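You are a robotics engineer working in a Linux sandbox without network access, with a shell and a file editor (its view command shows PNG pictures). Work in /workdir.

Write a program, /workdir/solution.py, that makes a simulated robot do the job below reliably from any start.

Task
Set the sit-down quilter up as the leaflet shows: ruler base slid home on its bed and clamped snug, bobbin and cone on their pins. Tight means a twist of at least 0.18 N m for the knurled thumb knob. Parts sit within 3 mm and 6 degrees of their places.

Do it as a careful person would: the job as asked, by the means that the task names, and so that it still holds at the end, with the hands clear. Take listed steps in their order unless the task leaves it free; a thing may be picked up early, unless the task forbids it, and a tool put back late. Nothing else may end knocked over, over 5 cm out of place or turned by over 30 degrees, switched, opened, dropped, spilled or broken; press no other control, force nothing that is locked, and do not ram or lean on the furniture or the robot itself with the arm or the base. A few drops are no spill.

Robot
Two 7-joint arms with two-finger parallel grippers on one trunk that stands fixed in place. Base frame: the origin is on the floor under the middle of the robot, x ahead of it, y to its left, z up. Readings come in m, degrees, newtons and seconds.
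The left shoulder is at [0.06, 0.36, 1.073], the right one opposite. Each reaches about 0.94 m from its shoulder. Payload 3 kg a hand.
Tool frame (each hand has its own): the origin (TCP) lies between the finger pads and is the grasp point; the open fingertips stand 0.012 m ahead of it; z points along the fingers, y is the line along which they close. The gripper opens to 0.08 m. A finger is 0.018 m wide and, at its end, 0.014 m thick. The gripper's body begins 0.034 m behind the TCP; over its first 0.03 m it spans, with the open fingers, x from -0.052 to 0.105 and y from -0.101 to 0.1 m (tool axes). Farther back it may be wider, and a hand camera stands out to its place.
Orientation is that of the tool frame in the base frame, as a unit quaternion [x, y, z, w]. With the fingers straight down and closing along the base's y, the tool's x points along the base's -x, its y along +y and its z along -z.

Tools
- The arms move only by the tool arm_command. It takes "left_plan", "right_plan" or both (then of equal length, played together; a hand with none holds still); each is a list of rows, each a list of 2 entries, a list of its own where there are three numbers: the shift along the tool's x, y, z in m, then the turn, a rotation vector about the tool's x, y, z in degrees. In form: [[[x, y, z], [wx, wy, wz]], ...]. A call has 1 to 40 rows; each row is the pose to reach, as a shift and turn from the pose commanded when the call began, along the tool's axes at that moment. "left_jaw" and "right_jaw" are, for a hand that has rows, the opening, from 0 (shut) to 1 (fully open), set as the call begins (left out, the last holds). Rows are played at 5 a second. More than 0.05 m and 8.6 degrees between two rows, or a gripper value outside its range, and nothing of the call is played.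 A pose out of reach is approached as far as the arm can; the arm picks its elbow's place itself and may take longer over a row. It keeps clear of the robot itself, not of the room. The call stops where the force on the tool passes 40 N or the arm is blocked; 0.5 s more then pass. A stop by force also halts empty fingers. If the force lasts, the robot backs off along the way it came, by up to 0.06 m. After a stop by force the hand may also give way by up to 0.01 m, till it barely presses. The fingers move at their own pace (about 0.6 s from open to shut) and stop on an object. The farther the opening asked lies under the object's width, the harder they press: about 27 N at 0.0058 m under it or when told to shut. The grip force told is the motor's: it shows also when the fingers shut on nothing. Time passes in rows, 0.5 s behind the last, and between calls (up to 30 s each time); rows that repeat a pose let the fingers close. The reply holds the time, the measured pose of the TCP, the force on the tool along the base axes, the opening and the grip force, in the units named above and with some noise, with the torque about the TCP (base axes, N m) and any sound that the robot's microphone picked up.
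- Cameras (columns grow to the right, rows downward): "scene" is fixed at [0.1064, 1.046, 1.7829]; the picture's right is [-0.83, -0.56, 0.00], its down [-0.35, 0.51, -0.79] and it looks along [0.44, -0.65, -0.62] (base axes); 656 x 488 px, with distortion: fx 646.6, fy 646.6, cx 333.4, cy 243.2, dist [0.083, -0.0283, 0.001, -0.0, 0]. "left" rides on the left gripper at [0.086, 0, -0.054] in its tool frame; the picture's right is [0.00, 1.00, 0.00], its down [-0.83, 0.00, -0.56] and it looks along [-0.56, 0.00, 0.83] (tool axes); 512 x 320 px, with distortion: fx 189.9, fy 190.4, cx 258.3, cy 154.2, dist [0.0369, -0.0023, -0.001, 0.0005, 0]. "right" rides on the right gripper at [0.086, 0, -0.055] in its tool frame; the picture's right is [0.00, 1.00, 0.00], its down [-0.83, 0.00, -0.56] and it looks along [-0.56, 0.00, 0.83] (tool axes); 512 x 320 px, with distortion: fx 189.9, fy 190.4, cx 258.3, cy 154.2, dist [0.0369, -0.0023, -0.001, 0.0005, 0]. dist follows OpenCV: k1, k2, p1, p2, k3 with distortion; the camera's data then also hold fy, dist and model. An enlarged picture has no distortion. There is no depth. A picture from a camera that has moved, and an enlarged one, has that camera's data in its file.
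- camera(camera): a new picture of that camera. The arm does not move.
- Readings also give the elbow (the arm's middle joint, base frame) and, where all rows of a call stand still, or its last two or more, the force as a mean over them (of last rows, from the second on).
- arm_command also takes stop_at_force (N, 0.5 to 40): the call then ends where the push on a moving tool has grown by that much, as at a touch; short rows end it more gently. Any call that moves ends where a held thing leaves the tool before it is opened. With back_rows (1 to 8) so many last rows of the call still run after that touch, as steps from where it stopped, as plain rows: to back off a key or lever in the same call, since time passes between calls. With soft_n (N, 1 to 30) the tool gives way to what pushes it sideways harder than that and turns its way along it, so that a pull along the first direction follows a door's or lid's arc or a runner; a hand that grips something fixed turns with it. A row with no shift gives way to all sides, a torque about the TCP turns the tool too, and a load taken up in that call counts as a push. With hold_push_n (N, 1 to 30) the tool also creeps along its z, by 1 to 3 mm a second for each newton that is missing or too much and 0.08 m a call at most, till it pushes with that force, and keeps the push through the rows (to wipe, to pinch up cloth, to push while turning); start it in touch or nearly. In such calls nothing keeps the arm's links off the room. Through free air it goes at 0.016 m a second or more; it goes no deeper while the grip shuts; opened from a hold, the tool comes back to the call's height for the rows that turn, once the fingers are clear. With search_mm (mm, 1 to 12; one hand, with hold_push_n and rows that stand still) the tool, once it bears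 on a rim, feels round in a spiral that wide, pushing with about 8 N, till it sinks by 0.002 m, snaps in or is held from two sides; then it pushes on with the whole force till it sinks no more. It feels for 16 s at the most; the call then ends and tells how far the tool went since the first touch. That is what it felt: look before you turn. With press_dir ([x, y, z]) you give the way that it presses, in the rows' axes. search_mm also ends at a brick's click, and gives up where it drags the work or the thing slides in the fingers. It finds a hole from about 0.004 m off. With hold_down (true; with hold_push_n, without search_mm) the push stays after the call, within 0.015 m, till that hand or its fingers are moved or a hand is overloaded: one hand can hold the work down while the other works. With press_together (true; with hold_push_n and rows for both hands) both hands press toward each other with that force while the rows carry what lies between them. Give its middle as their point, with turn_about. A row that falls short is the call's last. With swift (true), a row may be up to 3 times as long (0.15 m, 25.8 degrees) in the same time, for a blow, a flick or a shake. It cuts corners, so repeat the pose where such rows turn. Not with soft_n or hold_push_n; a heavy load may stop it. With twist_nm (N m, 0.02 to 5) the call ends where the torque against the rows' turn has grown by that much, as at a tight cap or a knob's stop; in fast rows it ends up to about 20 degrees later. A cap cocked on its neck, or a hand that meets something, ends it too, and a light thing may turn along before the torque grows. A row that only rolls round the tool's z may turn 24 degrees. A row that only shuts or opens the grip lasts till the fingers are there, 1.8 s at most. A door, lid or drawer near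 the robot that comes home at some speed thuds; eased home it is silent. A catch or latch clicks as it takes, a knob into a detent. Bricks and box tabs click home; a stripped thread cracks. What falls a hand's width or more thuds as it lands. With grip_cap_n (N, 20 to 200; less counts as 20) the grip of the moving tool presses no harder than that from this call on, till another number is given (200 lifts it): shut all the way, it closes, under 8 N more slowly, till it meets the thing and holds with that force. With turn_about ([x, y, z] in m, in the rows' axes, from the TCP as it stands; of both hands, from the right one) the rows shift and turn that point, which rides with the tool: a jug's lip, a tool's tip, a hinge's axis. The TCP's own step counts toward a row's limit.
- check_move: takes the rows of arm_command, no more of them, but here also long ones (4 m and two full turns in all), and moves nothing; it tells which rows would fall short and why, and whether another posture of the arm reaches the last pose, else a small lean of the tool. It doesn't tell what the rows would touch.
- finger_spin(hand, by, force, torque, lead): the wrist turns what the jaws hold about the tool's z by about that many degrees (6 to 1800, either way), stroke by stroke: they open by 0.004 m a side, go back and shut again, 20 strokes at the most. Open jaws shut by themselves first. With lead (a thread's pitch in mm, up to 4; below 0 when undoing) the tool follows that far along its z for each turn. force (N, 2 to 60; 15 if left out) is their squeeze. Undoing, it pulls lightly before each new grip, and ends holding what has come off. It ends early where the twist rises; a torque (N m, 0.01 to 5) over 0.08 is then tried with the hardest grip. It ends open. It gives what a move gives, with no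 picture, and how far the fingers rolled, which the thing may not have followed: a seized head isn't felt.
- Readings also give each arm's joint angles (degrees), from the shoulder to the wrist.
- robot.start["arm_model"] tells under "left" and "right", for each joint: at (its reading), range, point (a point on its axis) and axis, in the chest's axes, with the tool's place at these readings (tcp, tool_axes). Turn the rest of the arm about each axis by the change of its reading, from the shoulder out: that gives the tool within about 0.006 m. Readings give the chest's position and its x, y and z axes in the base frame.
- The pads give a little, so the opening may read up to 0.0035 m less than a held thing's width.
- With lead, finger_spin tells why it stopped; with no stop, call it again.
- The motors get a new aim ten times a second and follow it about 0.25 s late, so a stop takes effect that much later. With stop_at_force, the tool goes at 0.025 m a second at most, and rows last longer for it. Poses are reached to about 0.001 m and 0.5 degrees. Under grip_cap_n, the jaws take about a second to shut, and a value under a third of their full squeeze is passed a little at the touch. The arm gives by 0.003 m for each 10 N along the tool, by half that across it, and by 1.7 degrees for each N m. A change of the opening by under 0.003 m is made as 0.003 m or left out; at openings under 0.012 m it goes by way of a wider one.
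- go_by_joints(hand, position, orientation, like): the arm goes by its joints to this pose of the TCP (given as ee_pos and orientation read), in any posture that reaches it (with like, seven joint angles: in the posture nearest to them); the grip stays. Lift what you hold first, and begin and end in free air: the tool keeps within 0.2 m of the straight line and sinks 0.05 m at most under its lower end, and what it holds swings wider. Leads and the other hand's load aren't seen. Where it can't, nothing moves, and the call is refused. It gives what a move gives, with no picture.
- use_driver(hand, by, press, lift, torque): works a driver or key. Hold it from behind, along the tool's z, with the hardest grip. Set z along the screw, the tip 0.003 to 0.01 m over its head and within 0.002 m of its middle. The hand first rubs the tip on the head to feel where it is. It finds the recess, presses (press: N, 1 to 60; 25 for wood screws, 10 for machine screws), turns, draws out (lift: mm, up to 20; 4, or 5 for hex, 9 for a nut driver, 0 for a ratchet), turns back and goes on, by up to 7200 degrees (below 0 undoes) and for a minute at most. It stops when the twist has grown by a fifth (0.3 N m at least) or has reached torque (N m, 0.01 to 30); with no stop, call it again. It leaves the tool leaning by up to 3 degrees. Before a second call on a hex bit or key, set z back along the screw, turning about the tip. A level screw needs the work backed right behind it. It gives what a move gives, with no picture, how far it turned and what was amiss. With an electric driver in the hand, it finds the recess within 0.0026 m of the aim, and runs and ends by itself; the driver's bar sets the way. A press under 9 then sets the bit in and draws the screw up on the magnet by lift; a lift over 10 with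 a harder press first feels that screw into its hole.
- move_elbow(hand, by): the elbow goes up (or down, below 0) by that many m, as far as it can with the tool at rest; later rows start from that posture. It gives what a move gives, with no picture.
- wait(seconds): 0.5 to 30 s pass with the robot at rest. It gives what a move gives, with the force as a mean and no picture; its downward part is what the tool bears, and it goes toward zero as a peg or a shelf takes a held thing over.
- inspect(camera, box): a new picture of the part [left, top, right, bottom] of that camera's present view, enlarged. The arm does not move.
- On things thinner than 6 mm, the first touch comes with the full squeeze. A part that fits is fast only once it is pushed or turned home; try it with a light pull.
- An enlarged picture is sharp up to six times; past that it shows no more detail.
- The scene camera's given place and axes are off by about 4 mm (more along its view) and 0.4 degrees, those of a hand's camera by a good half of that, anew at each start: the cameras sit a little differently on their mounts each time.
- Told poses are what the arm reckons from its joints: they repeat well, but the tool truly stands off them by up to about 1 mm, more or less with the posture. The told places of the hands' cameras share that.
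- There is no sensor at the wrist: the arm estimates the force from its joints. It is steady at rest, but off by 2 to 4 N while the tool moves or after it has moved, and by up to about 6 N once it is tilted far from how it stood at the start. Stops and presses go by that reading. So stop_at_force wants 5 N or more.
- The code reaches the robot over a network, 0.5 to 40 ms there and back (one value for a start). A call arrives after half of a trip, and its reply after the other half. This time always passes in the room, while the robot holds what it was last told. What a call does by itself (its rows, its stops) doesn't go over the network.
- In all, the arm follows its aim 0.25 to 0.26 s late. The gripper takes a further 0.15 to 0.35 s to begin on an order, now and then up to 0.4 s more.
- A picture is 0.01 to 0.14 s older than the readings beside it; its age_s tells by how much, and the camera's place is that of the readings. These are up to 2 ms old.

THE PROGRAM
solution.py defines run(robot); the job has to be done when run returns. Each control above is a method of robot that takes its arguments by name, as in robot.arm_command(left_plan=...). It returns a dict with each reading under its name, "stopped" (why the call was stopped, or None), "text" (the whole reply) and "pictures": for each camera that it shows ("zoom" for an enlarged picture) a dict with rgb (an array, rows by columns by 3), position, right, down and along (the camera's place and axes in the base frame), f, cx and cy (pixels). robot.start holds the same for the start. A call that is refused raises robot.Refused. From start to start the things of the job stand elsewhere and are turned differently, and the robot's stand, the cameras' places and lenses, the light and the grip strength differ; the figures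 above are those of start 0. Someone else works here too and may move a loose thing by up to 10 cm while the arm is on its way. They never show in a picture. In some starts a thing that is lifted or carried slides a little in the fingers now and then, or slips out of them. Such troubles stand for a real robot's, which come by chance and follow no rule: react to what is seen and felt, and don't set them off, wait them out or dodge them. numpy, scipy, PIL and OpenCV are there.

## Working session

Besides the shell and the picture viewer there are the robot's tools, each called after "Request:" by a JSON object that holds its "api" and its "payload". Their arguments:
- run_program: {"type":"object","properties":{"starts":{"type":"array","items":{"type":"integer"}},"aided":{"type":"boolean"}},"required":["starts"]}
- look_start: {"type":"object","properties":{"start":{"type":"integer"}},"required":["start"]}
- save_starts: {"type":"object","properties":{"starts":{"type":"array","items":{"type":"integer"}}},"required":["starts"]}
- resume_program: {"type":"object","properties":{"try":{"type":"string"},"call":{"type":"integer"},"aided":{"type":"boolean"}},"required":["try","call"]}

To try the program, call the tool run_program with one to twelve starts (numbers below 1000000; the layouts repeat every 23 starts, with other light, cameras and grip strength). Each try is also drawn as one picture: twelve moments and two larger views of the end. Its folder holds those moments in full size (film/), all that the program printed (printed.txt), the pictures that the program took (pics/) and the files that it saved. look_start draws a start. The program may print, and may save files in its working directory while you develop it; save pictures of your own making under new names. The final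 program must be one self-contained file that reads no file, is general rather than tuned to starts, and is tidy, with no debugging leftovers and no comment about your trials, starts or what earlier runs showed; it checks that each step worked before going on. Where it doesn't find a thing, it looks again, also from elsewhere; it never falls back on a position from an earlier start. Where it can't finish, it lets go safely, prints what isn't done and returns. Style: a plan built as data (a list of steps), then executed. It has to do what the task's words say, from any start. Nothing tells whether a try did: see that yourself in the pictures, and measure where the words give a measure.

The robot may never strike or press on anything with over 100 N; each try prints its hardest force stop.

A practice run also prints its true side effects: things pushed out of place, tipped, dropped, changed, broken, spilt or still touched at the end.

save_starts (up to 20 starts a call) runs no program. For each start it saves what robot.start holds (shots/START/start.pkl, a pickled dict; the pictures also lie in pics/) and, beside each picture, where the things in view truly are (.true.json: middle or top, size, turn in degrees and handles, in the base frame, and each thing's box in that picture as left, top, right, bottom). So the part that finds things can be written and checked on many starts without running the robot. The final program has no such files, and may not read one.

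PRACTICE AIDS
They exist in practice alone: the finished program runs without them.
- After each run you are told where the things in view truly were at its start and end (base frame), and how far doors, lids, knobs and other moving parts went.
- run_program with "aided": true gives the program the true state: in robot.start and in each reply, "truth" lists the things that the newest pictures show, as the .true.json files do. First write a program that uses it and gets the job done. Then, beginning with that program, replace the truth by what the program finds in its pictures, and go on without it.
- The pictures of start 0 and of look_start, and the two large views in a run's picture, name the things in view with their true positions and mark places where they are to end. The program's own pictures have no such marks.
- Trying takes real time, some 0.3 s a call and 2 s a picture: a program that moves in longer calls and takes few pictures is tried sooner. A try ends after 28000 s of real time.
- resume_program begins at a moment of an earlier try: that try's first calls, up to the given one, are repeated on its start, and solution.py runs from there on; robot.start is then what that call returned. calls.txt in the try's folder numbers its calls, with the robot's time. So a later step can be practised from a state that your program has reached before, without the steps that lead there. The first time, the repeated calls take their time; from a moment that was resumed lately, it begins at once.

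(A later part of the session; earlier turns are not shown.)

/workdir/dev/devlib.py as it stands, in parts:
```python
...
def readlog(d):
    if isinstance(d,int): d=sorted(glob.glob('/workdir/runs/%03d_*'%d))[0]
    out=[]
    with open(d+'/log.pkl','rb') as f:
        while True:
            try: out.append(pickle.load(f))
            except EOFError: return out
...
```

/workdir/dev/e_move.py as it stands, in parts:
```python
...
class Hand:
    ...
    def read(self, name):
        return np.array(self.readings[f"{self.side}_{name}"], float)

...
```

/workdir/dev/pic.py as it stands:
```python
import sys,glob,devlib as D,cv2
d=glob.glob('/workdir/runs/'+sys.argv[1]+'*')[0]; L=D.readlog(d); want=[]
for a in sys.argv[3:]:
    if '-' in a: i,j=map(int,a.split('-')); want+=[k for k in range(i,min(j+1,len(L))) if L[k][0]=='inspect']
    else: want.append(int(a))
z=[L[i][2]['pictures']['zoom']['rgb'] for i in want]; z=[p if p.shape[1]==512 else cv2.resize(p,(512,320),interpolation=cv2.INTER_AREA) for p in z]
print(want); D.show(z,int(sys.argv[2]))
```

View /workdir/pics/a23.png

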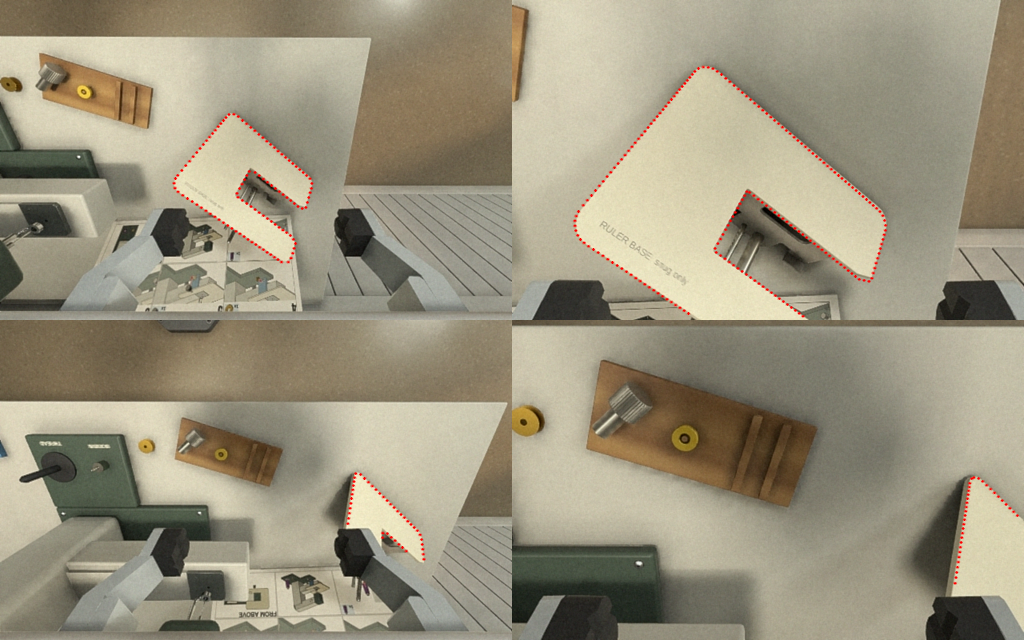

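View /workdir/pics/a26.png

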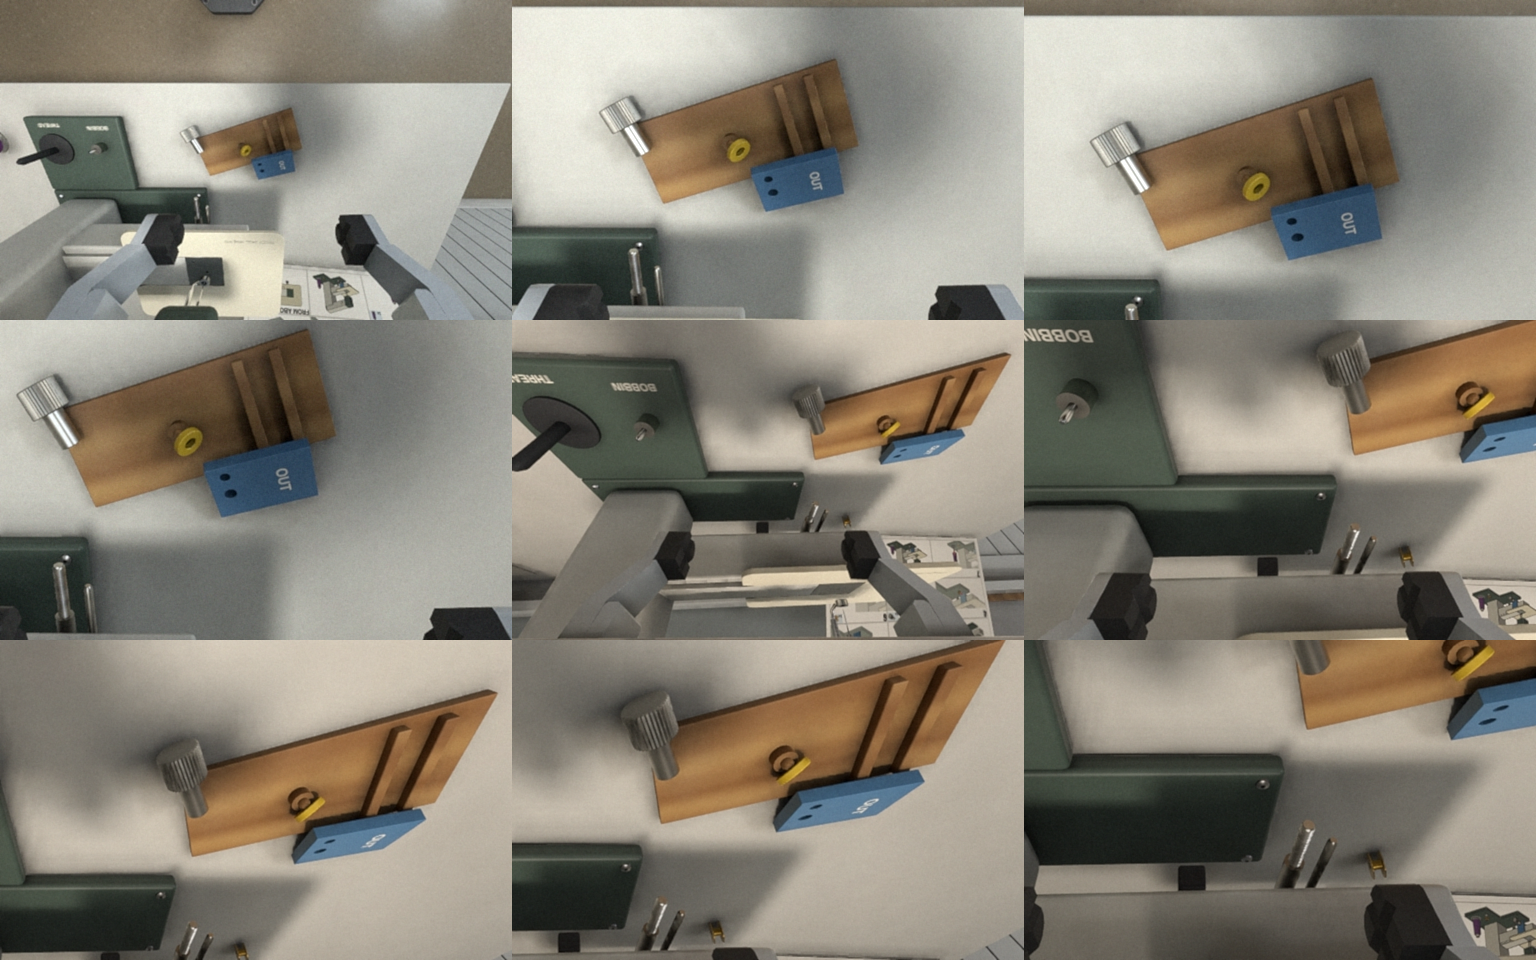

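View /workdir/pics/a.png

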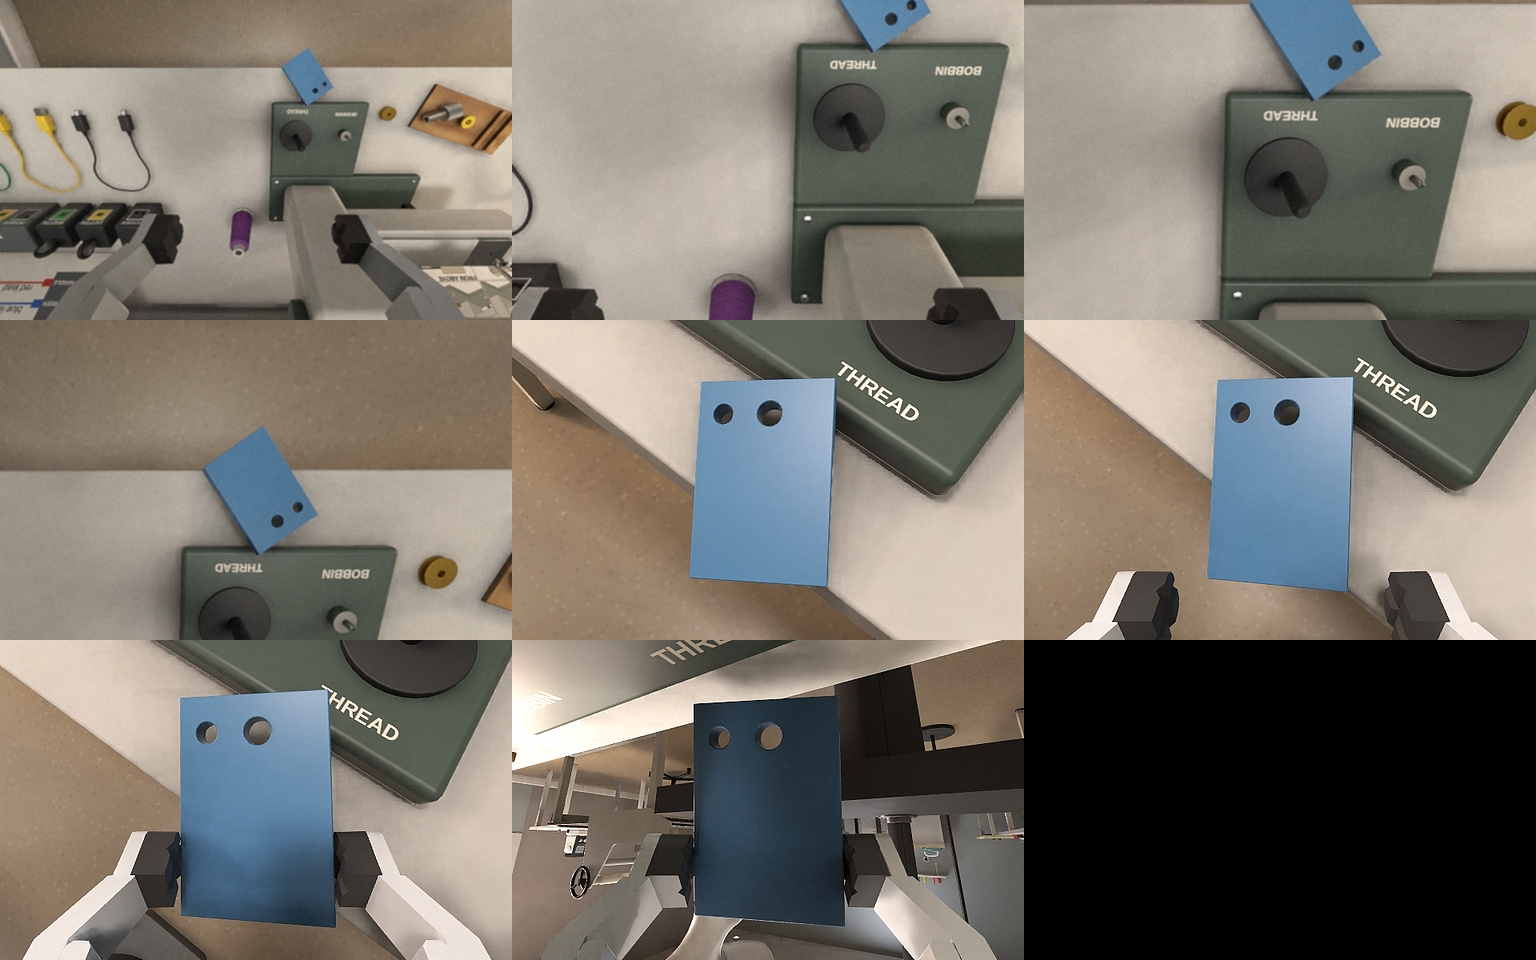

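```bash
cd /workdir/dev; cat c_vis.py; sed -n '/^def level/,/^$/p' a_geom.py
```

```text
# ---------------------------------------------------------------- shapes

class Block:
    """A box, or with corner = its half width a cylinder: for clearances and lines of sight."""

    def __init__(self, low, high, corner=0.0, pose=np.eye(4)):
        low, high = np.minimum(low, high), np.maximum(low, high)
        self.pose, self.half, self.corner = pose @ shift(*(low + high) / 2), (high - low) / 2, corner
        self.inverse, up = inv(self.pose), np.abs(self.pose[2, :3])
        extent = up @ (self.half - (corner, corner, 0)) + corner * norm(up[:2])
        self.bottom, self.top = self.pose[2, 3] - extent, self.pose[2, 3] + extent
        self.bounds = self.pose[:3, 3] + np.outer((-1, 1), np.abs(self.pose[:3, :3]) @ self.half)

    def at(self, pose):
        return Block(-self.half, self.half, self.corner, pose @ self.pose)

    def distance(self, points):
        def outside(a, b):
            return np.sqrt(np.maximum(a, 0) ** 2 + np.maximum(b, 0) ** 2) + np.minimum(np.maximum(a, b), 0)

        x, y, z = np.abs(self.inverse[:3, :3] @ points.reshape(-1, 3).T + self.inverse[:3, 3:]) - self.half[:, None]
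        return outside(outside(x + self.corner, y + self.corner) - self.corner, z).reshape(points.shape[:-1])

    def points(self):
        """Points that stand in for the block when it is moved past others."""
        counts = (self.half / 0.02).astype(int) + 2 + np.array([1, 1, 0]) * (self.corner > 0)
        points = np.array(list(itertools.product(*map(np.linspace, -self.half, self.half, counts))))
        if self.corner:
            points[:, :2] /= np.maximum(norm(points[:, :2], axis=1, keepdims=True) / self.corner, 1)
        return apply(self.pose, points)

    def hides(self, eye, points):
        start = apply(self.inverse, eye)
        way = apply(self.inverse, points) - start + 1e-12
        a, b = (-self.half - start) / way, (self.half - start) / way
        enter, leave = np.minimum(a, b).max(-1), np.maximum(a, b).min(-1)
        return (np.minimum(leave, 1) - np.maximum(enter, 0)) * norm(way, axis=-1) > 0.0002


def post(radius, bottom, top, pose=np.eye(4)):
    return Block((-radius, -radius, bottom), (radius, radius, top), radius, pose)


def prism(corners, bottom, top):
    """A solid between two rings of points; the corners go counter-clockwise."""
    return np.array([[(x, y, z) for x, y in corners] for z in (bottom, top)])


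def round_solid(radius, bottom, top, top_radius=None, at=(0, 0)):
    angles = np.linspace(0, 2 * np.pi, 48, endpoint=False)
    ring = np.c_[np.cos(angles), np.sin(angles)]
    return np.array([np.c_[ring * r + at, np.full(48, z)]
                     for r, z in ((radius, bottom), (top_radius or radius, top))])


def rounded(corners, radii):
    """The outline with its right-angled corners rounded off."""
    corners, outline = np.array(corners, float), []
    for i, radius in enumerate(np.broadcast_to(radii, len(corners))):
        back, on = unit(corners[i - 1] - corners[i]), unit(corners[(i + 1) % len(corners)] - corners[i])
        angles = np.linspace(0, np.pi / 2, 7 if radius else 1)
        outline += [corners[i] + radius * (back * (1 - np.sin(a)) + on * (1 - np.cos(a))) for a in angles]
    return outline


def rectangle(x0, y0, x1, y1):
    return [(x0, y0), (x1, y0), (x1, y1), (x0, y1)]


# ---------------------------------------------------------------- pictures

class View:
    """An undistorted picture with the pose of its camera."""

    def __init__(self, picture, pose, hiders=()):
        self.rgb = np.asarray(picture["rgb"], np.float32)
        self.f, self.centre = picture["f"], vec(picture["cx"], picture["cy"])
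        self.pose, self.eye, self.hiders = pose, pose[:3, 3], list(hiders)
        self.size = vec(*self.rgb.shape[1::-1])
        self.cache = {}

    def depth(self, points):
        return (points - self.eye) @ self.pose[:3, 2]

    def project(self, points):
        local = (points - self.eye) @ self.pose[:3, :3]
        return self.f * local[..., :2] / np.maximum(local[..., 2:], 1e-3) + self.centre

    def rays(self, pixels):
        flat = (np.asarray(pixels, float) - self.centre) / self.f
        return np.concatenate([flat, np.ones(flat.shape[:-1] + (1,))], -1) @ self.pose[:3, :3].T

    def at_height(self, pixels, z):
        rays = self.rays(pixels)
        return self.eye + rays * (z - self.eye[2]) / np.minimum(rays[..., 2:], -1e-3)

    def shows(self, points, hiders=(), border=3):
        pixels = self.project(points)
        seen = np.all((pixels > border) & (pixels < self.size - 1 - border), -1)
        for block in self.hiders + list(hiders):
            seen &= ~block.hides(self.eye, points)
        return seen

    def layer(self, tint, blur):
        """The picture, or one tint of it, smoothed."""
        key = tint, round(max(blur, 0.7), 1)
        if key not in self.cache:
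            smooth = cv2.GaussianBlur(self.rgb, (0, 0), key[1])
            self.cache[key] = smooth if tint is None else tint(*np.moveaxis(smooth + 6, -1, 0))
        return self.cache[key]

    def sample(self, tint, blur, pixels):
        pixels = np.asarray(pixels, np.float32)
        return cv2.remap(self.layer(tint, blur), pixels[..., 0], pixels[..., 1], cv2.INTER_LINEAR,
                         borderMode=cv2.BORDER_REPLICATE)


def dark(r, g, b):
    return -0.3 * np.log(r + g + b)


def bright(r, g, b):
    return -dark(r, g, b)


def busy(r, g, b):
    return 4 * np.hypot(*np.gradient(dark(r, g, b)))


def cream(r, g, b):
    return 4 * (1.6 * g - 0.6 * r - b) / (r + g + b) + 0.5 * bright(r, g, b)


def blue(r, g, b):
    return (b - r) / (r + g + b)


def unblue(r, g, b):
    return dark(r, g, b) - blue(r, g, b)


def yellow(r, g, b):
    return (3 * g - r - 2 * b) / (r + g + b) / 2


def brassy(r, g, b):
    return (r - b) / (r + g + b)


def brass(r, g, b):
    return brassy(r, g, b) + np.clip((g - 240) / 100, 0, 0.2)


def purple(r, g, b):
    return (r + b - 2 * g) / (r + g + b)


class Outline:
    """The silhouette of some solids. The tint is stronger within it; None is any contrast."""

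    def __init__(self, solids, tint, hiders=(), keep=None):
        self.solids, self.tint, self.hiders, self.keep = solids, tint, hiders, keep

    def edges(self, pose, view, spacing):
        """Points of the outline (the thing's frame) and its outward normals in the picture."""
        eye = apply(inv(pose), view.eye)
        mask = np.zeros(view.rgb.shape[:2], np.uint8)
        starts, ends = [], []
        for low, high in self.solids:
            low_next, high_next = np.roll(low, -1, 0), np.roll(high, -1, 0)
            up = np.cross(low, low_next).sum(0)
            side = np.sum(np.cross(low_next - low, high - low) * (eye - low), 1) > 0
            for a, b, contour in ((low, low_next, side != (up @ (eye - low[0]) < 0)),
                                  (high, high_next, side != (up @ (eye - high[0]) > 0)),
                                  (low, high, side != np.roll(side, 1))):
                starts.append(a[contour])
                ends.append(b[contour])
            for face in [low, high, *np.stack([low, low_next, high_next, high], 1)]:
                corners = np.clip(view.project(apply(pose, face)), -4000, 4000)
                cv2.fillPoly(mask, [np.round(corners * 8).astype(np.int32)], 1, shift=3)
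        points, normals = sample_lines(np.vstack(starts), np.vstack(ends), pose, view, spacing)
        pixels = view.project(apply(pose, points))
        ahead, behind = (ndimage.map_coordinates(mask, (pixels + way * normals).T[::-1], order=0).astype(int)
                         for way in (2, -2))
        keep = (ahead != behind) & (self.keep(points) if self.keep else True)
        return points[keep], (normals * (behind - ahead)[:, None])[keep]


class Faces:
    """A plate's two faces; the outline is that of the one that is turned to the camera."""

    def __init__(self, lower, upper):
        self.lower, self.upper, self.tint, self.hiders = lower, upper, lower.tint, lower.hiders

    def edges(self, pose, view, spacing):
        return (self.upper if apply(inv(pose), view.eye)[2] > 0 else self.lower).edges(pose, view, spacing)


class Lines:
    """Straight edges, each as its two ends and a direction that leads away from the tint."""

    def __init__(self, lines, tint, hiders=()):
        self.lines, self.tint, self.hiders = np.array(lines, float), tint, hiders

    def edges(self, pose, view, spacing):
        found = []
        for start, end, outward in self.lines:
            points, normals = sample_lines(start[None], end[None], pose, view, spacing)
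            away = view.project(apply(pose, points + 1e-4 * outward)) - view.project(apply(pose, points))
            found.append((points, normals * np.sign(np.sum(away * normals, 1))[:, None]))
        return tuple(np.vstack(part) for part in zip(*found))


def sample_lines(starts, ends, pose, view, spacing):
    way = view.project(apply(pose, ends)) - view.project(apply(pose, starts)) + 1e-9
    total = np.r_[0, np.cumsum(np.minimum(norm(way, axis=1), 1500))]
    along = np.interp(np.arange(spacing / 2, total[-1], spacing), total, np.arange(len(total)))
    line = along.astype(int)
    points = starts[line] + (ends - starts)[line] * (along - line)[:, None]
    return points, unit(way[line])[:, ::-1] * (1, -1)


def visible_edges(feature, pose, view, spacing, hiders):
    points, normals = feature.edges(pose, view, spacing)
    seen = view.shows(apply(pose, points), [block.at(pose) for block in feature.hiders] + list(hiders))
    return points[seen], normals[seen]


def find_edges(view, tint, pixels, normals, reach):
    """For each point, how far along its normal an edge lies (pixels), and how clear it is (0 to 1)."""
    step = max(reach / 8, 0.5)
    offsets = np.arange(-round(reach / step) - 2, round(reach / step) + 3) * step
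    across = normals[:, None, ::-1] * (1, -1) * max(1.5, step)
    line = pixels[:, None] + offsets[:, None] * normals[:, None]
    colour = sum(view.sample(None, step, line + k * across) for k in (-1, 0, 1)) / 3
    contrast = norm(colour[:, 2:] - colour[:, :-2], axis=-1) / (colour[:, 1:-1].mean(-1) + 40) / 4
    slope = contrast
    if tint is not None:
        strength = sum(view.sample(tint, step, line + k * across) for k in (-1, 0, 1)) / 3
        slope = np.maximum(strength[:, :-2] - strength[:, 2:], 0)
    peak = (slope[:, 1:-1] >= slope[:, :-2]) & (slope[:, 1:-1] >= slope[:, 2:])
    best = np.argmax(peak * slope[:, 1:-1] * np.exp(-0.7 * (offsets[2:-2] / reach) ** 2), 1) + 1
    rows = np.arange(len(pixels))
    clear = np.clip(peak[rows, best - 1] * slope[rows, best] / (0.02 * min(step, 1)), 0, 1)
    if step <= 0.5:
        near = np.clip(best[:, None] + np.arange(-2, 3), 1, slope.shape[1] - 2)
        best, slope = near[rows, np.argmax(contrast[rows[:, None], near], 1)], contrast
    before, at, after = (slope[rows, best + k] for k in (-1, 0, 1))
    fraction = np.clip(0.5 * (after - before) / np.maximum(2 * at - before - after, 1e-9), -0.5, 0.5)
    return offsets[best + 1] + fraction * step, clear


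def fit(features, pose, views, freedom, reach=0.004, hiders=(), about=None):
    """Refines a pose on the edges in the views.

    freedom is how far it may be off: three lengths and three angles, along and about the axes of a frame
    (upright at the pose if none is given). Returns the pose and the share of its outline that is borne out.
    """
    prior = 1 / np.maximum(np.r_[freedom[:3], np.radians(freedom[3:])], 1e-7) ** 2
    first = carrier = shift(*pose[:3, 3]) if about is None else about
    seat, share = inv(first) @ pose, 0.0
    for scale in (1, 1, 0.6, 0.35, 0.2, 0, 0):
        slopes, errors, weights, widths = [], [], [], []
        for view, feature in itertools.product(views, features):
            points, normals = visible_edges(feature, pose, view, 4, hiders)
            if not len(points):
                continue
            world = apply(pose, points)
            width = max(2.5, scale * reach * view.f / np.median(view.depth(world)))
            pixels = view.project(world)
            error, clear = find_edges(view, feature.tint, pixels, normals, width)
            local = np.c_[normals, -np.sum(normals * (pixels - view.centre), 1) / view.f]
            pull = (local * view.f / view.depth(world)[:, None]) @ view.pose[:3, :3].T @ carrier[:3, :3]
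            slopes.append(np.c_[pull, np.cross(apply(seat, points), pull)])
            errors.append(error)
            weights.append(clear)
            widths.append(np.full(len(error), width))
        if sum(map(len, errors)) < 12:
            return first @ seat, 0.0
        slopes, errors, weights, widths = map(np.concatenate, (slopes, errors, weights, widths))
        off = np.r_[apply(inv(first), carrier[:3, 3]), np.radians(rotation_to(first, carrier))]
        change = np.zeros(6)
        for tolerance in (1.0, 0.5, 0.3, 0.25):
            weight = weights / (1 + ((errors - slopes @ change) / (tolerance * widths)) ** 2) ** 2 / widths ** 2
            change = np.linalg.solve(slopes.T * weight @ slopes + np.diag(prior),
                                     slopes.T @ (weight * errors) - prior * off)
        carrier = carrier @ shift(*change[:3]) @ turn(change[3:], np.degrees(1))
        pose = carrier @ seat
        share = np.mean(weights * (np.abs(errors - slopes @ change) < 1.3))
    return pose, share


def level(length, height=0.0, yaw=0.0, lean=0.0):
    """The freedom of a thing that stands on something."""
    return vec(length, length, height, lean, lean, yaw)


def scan(features, views, rests, offsets, width, hiders=()):
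    """The best of the rest poses shifted by any of the offsets, as (score, pose)."""
    best = 0.0, rests[0]
    for rest in rests:
        total, count = np.zeros(len(offsets)), 0
        for view, feature in itertools.product(views, features):
            span = width * view.f / norm(rests[0][:3, 3] - view.eye)
            points, normals = feature.edges(rest, view, 1.5 * span)
            world = apply(rest, points)
            seen = np.ones(len(points), bool)
            for block in [block.at(rest) for block in feature.hiders] + list(hiders):
                seen &= ~block.hides(view.eye, world)
            if not seen.any():
                continue
            pixels = view.project(world[seen] + offsets[:, None])
            inner, outer = (view.sample(feature.tint, span / 2, pixels + way * normals[seen])
                            for way in (-span, span))
            step = norm(inner - outer, axis=-1) / 600 if feature.tint is None else inner - outer
            inside = np.all((pixels > 0) & (pixels < view.size), -1)
            total, count = total + (np.tanh(step / 0.06) * inside).sum(1), count + seen.sum()
        if count and total.max() / count > best[0]:
            best = total.max() / count, moved(rest, offsets[total.argmax()])
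    return best


def pinpoint(features, pose, views, hiders):
    """Like fit, for a small and shiny thing that may be some millimetres off in any direction."""
    starts = [scan(features, views, [pose], grid((-0.007, 0.007, 0.0006), (-0.008, 0.008, 0.0006), (z, z + 0.001, 0.0005)),
                   0.0005, hiders)[1] for z in np.arange(-0.0058, 0.005, 0.0015)]
    fits = [fit(features, start, views, level(0.001, 0.001, 0.2), 0.001, [block.at(start @ inv(pose)) for block in hiders])
            for start in starts]
    return max(fits, key=lambda found: found[1])


def grid(*ranges):
    """All combinations of (first, last, step) along x, y and z."""
    return np.array(list(itertools.product(*(np.arange(a, b + 1e-9, step) for a, b, step in ranges))))


def camera_pose(picture):
    return frame(Rotation.from_matrix(np.c_[picture["right"], picture["down"], picture["along"]]).as_matrix(),
                 picture["position"])
```

```bash
cd /workdir/runs; grep -A22 -m1 "^drag bobbin" 054_start26/trace.txt | grep -v "go_ " | cut -c1-180 | head -24; grep -B12 -m1 "^drag bobbin" 054_start26/trace.txt | cut -c1-120;  grep -E "match bobbin|close bobbin" 054_start26/trace.txt | awk '$NF>0.4 || /close/' | head -20
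```

```text
drag bobbin left 0.24 [0.   0.08 0.  ] [[-0.98, -0.17, -0.12], [0.21, -0.82, -0.53]]
[143] arm r3 t189 [0.4497,-0.5198,1.1397] F[-0.35,1.15,-0.21] M[0.04,0.0,-0.08] g0.0799/0.0 q[7,-28,-25,133,-12,72,-12] {'right_jaw': 1.0} 
[144] arm l6 t192 [0.4495,0.5201,1.1401] F[-0.44,0.83,-0.66] M[-0.04,-0.01,-0.02] g0.0/19.9 q[83,54,-125,130,41,88,-59] {'left_jaw': 0.0} 
[153] arm l3 t205 [0.8576,0.1287,0.7839] F[1.14,0.46,4.35] M[0.41,0.28,-0.08] g0.0/20.0 q[-6,78,30,53,41,45,65] {'left_jaw': 0.0} 
  close bobbin 0.95 1.0 [0.0006 0.0007 0.0001]
[155] arm l4 t206 [0.8576,0.0962,0.7737] F[1.5,0.73,3.38] M[0.37,0.22,-0.21] g0.0/20.4 q[-2,82,30,47,40,44,67]  
  close bobbin 0.96 1.0 [0.     0.0002 0.0004]
[157] arm l6 t209 [0.8579,0.0696,0.7684] F[1.45,-0.49,3.67] M[0.42,0.22,-0.12] g0.0/19.8 q[1,85,30,41,39,44,69] {'stop_at_force': 8} 
[158] arm l13 t210 [0.8587,0.0692,0.7669] F[0.8,0.3,4.7] M[0.4,0.2,-0.18] g0.0/19.9 q[2,86,30,40,39,45,70] {'stop_at_force': 7} STOP stopped in row 6 (left hand): the force on the 
       ["stopped in row 6 (left hand): the force on the tool changed by as much as was asked; the commanded pose now lies on the row's line, as far along as the tool got"]
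[159] arm l20 t215 [0.8577,0.149,0.7644] F[2.32,0.29,3.67] M[0.37,0.17,-0.25] g0.0/20.0 q[-7,80,30,50,41,47,63] {'stop_at_force': 20} 
[160] arm l4 t216 [0.8576,0.149,0.7717] F[-0.19,-0.63,2.81] M[0.44,0.13,-0.14] g0.0/19.4 q[-8,79,30,52,41,46,64]  
[161] arm l4 t218 [0.8501,0.1779,0.7905] F[1.4,0.39,3.45] M[0.34,0.15,-0.15] g0.03/0.0 q[-12,74,30,60,42,46,61] {'left_jaw': 0.375} 
[130] arm l7 t168 [0.592,-0.0107,0.8415] F[-1.18,-0.69,-2.79] M[0.28,-0.14,-0.09] g0.0269/0.1 q[73,41,-37,110,10,32,-111
plan cone right 0.45 6 [[0.0, 0.0, -1.0], [0.0, 0.0, -1.0]]
[131] go_ l0 t170 [0.6298,0.2743,0.9078] F[-0.8,-1.6,-3.1] M[0.45,-0.03,-0.07] g0.0269/0.0 q[74,42,-64,117,16,50,-91]  
[132] go_ l0 t172 [0.5572,0.4546,1.0263] F[-0.3,-0.5,-1.9] M[0.24,-0.06,0.03] g0.0269/0.1 q[80,47,-95,124,29,68,-75]  
[133] go_ l0 t173 [0.4497,0.5203,1.1403] F[1.1,0.0,-1.4] M[0.12,0.07,-0.09] g0.0269/0.1 q[82,54,-125,130,41,88,-59]  
[134] arm l3 t175 [0.4497,0.5203,1.1403] F[0.96,-0.04,-1.34] M[0.13,0.04,-0.1] g0.0792/0.1 q[82,54,-125,130,41,88,-59] {
[135] go_ r0 t178 [0.6056,-0.3303,1.0456] F[0.9,0.9,-0.3] M[-0.1,0.09,-0.14] g0.0799/0.0 q[6,-2,-2,127,-7,48,9]  
[136] go_ r0 t180 [0.6057,-0.0444,0.9061] F[-0.5,0.4,0.1] M[-0.02,-0.13,0.0] g0.0799/0.0 q[27,22,3,120,-12,26,38]  
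[137] arm r3 t181 [0.6053,-0.045,0.9069] F[0.5,-0.07,-0.41] M[-0.02,-0.01,-0.04] g0.0799/0.1 q[27,22,3,120,-12,26,37] {'
    match knob [ 0.593 -0.009  0.76 ] 0.74 0.11
    match knob [ 0.593 -0.009  0.76 ] 0.74 0.47
plan knob left 0.99 1 [[0.59, 0.34, -0.73], [0.68, -0.0, -0.73]]
drag bobbin left 0.24 [0.   0.08 0.  ] [[-0.98, -0.17, -0.12], [0.21, -0.82, -0.53]]
    match bobbin [0.852 0.057 0.751] 0.74 1.0
  close bobbin 0.95 1.0 [0.0006 0.0007 0.0001]
  close bobbin 0.96 1.0 [0.     0.0002 0.0004]
    match bobbin [0.856 0.057 0.751] 0.74 0.99
    match bobbin [0.856 0.057 0.751] 0.74 0.42
  close bobbin 0.97 1.0 [ 0.     -0.0006  0.0002]
  close bobbin 0.88 1.0 [-0.     -0.0001 -0.    ]
    match bobbin [0.856 0.049 0.751] 0.74 1.0
    match bobbin [0.856 0.049 0.751] 0.74 0.48
  close bobbin 0.95 1.0 [-0.0001 -0.      0.0001]
  close bobbin 0.75 1.0 [ 0.0002 -0.0002 -0.0004]
    match bobbin [0.852 0.065 0.751] 0.74 0.76
  close bobbin 0.98 1.0 [ 0.0003 -0.0003  0.0002]
  close bobbin 0.96 1.0 [ 0.     -0.      0.0001]
    match bobbin [0.856 0.057 0.751] 0.74 0.98
    match bobbin [0.856 0.057 0.751] 0.74 0.57
  close bobbin 0.93 1.0 [ 0.0001 -0.0003  0.0001]
  close bobbin 0.93 1.0 [ 0.     -0.0001  0.    ]
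    match bobbin [0.86  0.061 0.751] 0.74 0.92
    match bobbin [0.86  0.061 0.751] 0.74 0.49
```

```bash
cd /workdir/dev; python3 pic.py 054_start26 4 154-260 | head -2; cat > t78.py <<'EOF'
exec(open('g.py').read())
L=D.readlog('/workdir/runs/'+sys.argv[1]); last=None
for i,(n,k,r) in enumerate(L):
    for t in (r.get('truth') or []):
        if sys.argv[2] in str(t.get('name',t)):
            key=(tuple(np.round(t.get('middle',t.get('centre')),3)),t.get('turn',t.get('yaw')))
            if key!=last: print(i,key,t.get('size'))
            last=key
EOF
python3 t78.py 054_start26 bobbin | head -20
```

```text
[154, 156, 162, 163, 164, 167, 169, 175, 176, 177, 180, 182, 188, 189, 190, 193, 195, 201, 202, 203, 206, 208, 214, 215, 216, 220, 222, 228, 229, 230, 233, 235, 241, 242, 249, 251]
39 ((np.float64(0.854), np.float64(0.052), np.float64(0.745)), 144.0) [0.025, 0.025, 0.011]
159 ((np.float64(0.857), np.float64(0.047), np.float64(0.745)), 143.0) [0.025, 0.025, 0.011]
171 ((np.float64(0.858), np.float64(0.046), np.float64(0.745)), 143.0) [0.025, 0.025, 0.011]
172 ((np.float64(0.856), np.float64(0.044), np.float64(0.745)), 135.0) [0.025, 0.025, 0.011]
184 ((np.float64(0.855), np.float64(0.044), np.float64(0.745)), 135.0) [0.025, 0.025, 0.011]
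185 ((np.float64(0.855), np.float64(0.049), np.float64(0.745)), 134.0) [0.025, 0.025, 0.011]
197 ((np.float64(0.856), np.float64(0.049), np.float64(0.745)), 134.0) [0.025, 0.025, 0.011]
198 ((np.float64(0.857), np.float64(0.051), np.float64(0.745)), 134.0) [0.025, 0.025, 0.011]
209 ((np.float64(0.857), np.float64(0.05), np.float64(0.745)), 134.0) [0.025, 0.025, 0.011]
210 ((np.float64(0.858), np.float64(0.05), np.float64(0.745)), 134.0) [0.025, 0.025, 0.011]
211 ((np.float64(0.859), np.float64(0.054), np.float64(0.745)), 137.0) [0.025, 0.025, 0.011]
224 ((np.float64(0.86), np.float64(0.054), np.float64(0.745)), 137.0) [0.025, 0.025, 0.011]
225 ((np.float64(0.858), np.float64(0.059), np.float64(0.745)), 134.0) [0.025, 0.025, 0.011]
238 ((np.float64(0.858), np.float64(0.127), np.float64(0.753)), 171.0) [0.025, 0.025, 0.011]
239 ((np.float64(0.857), np.float64(0.129), np.float64(0.752)), -162.0) [0.025, 0.025, 0.011]
```

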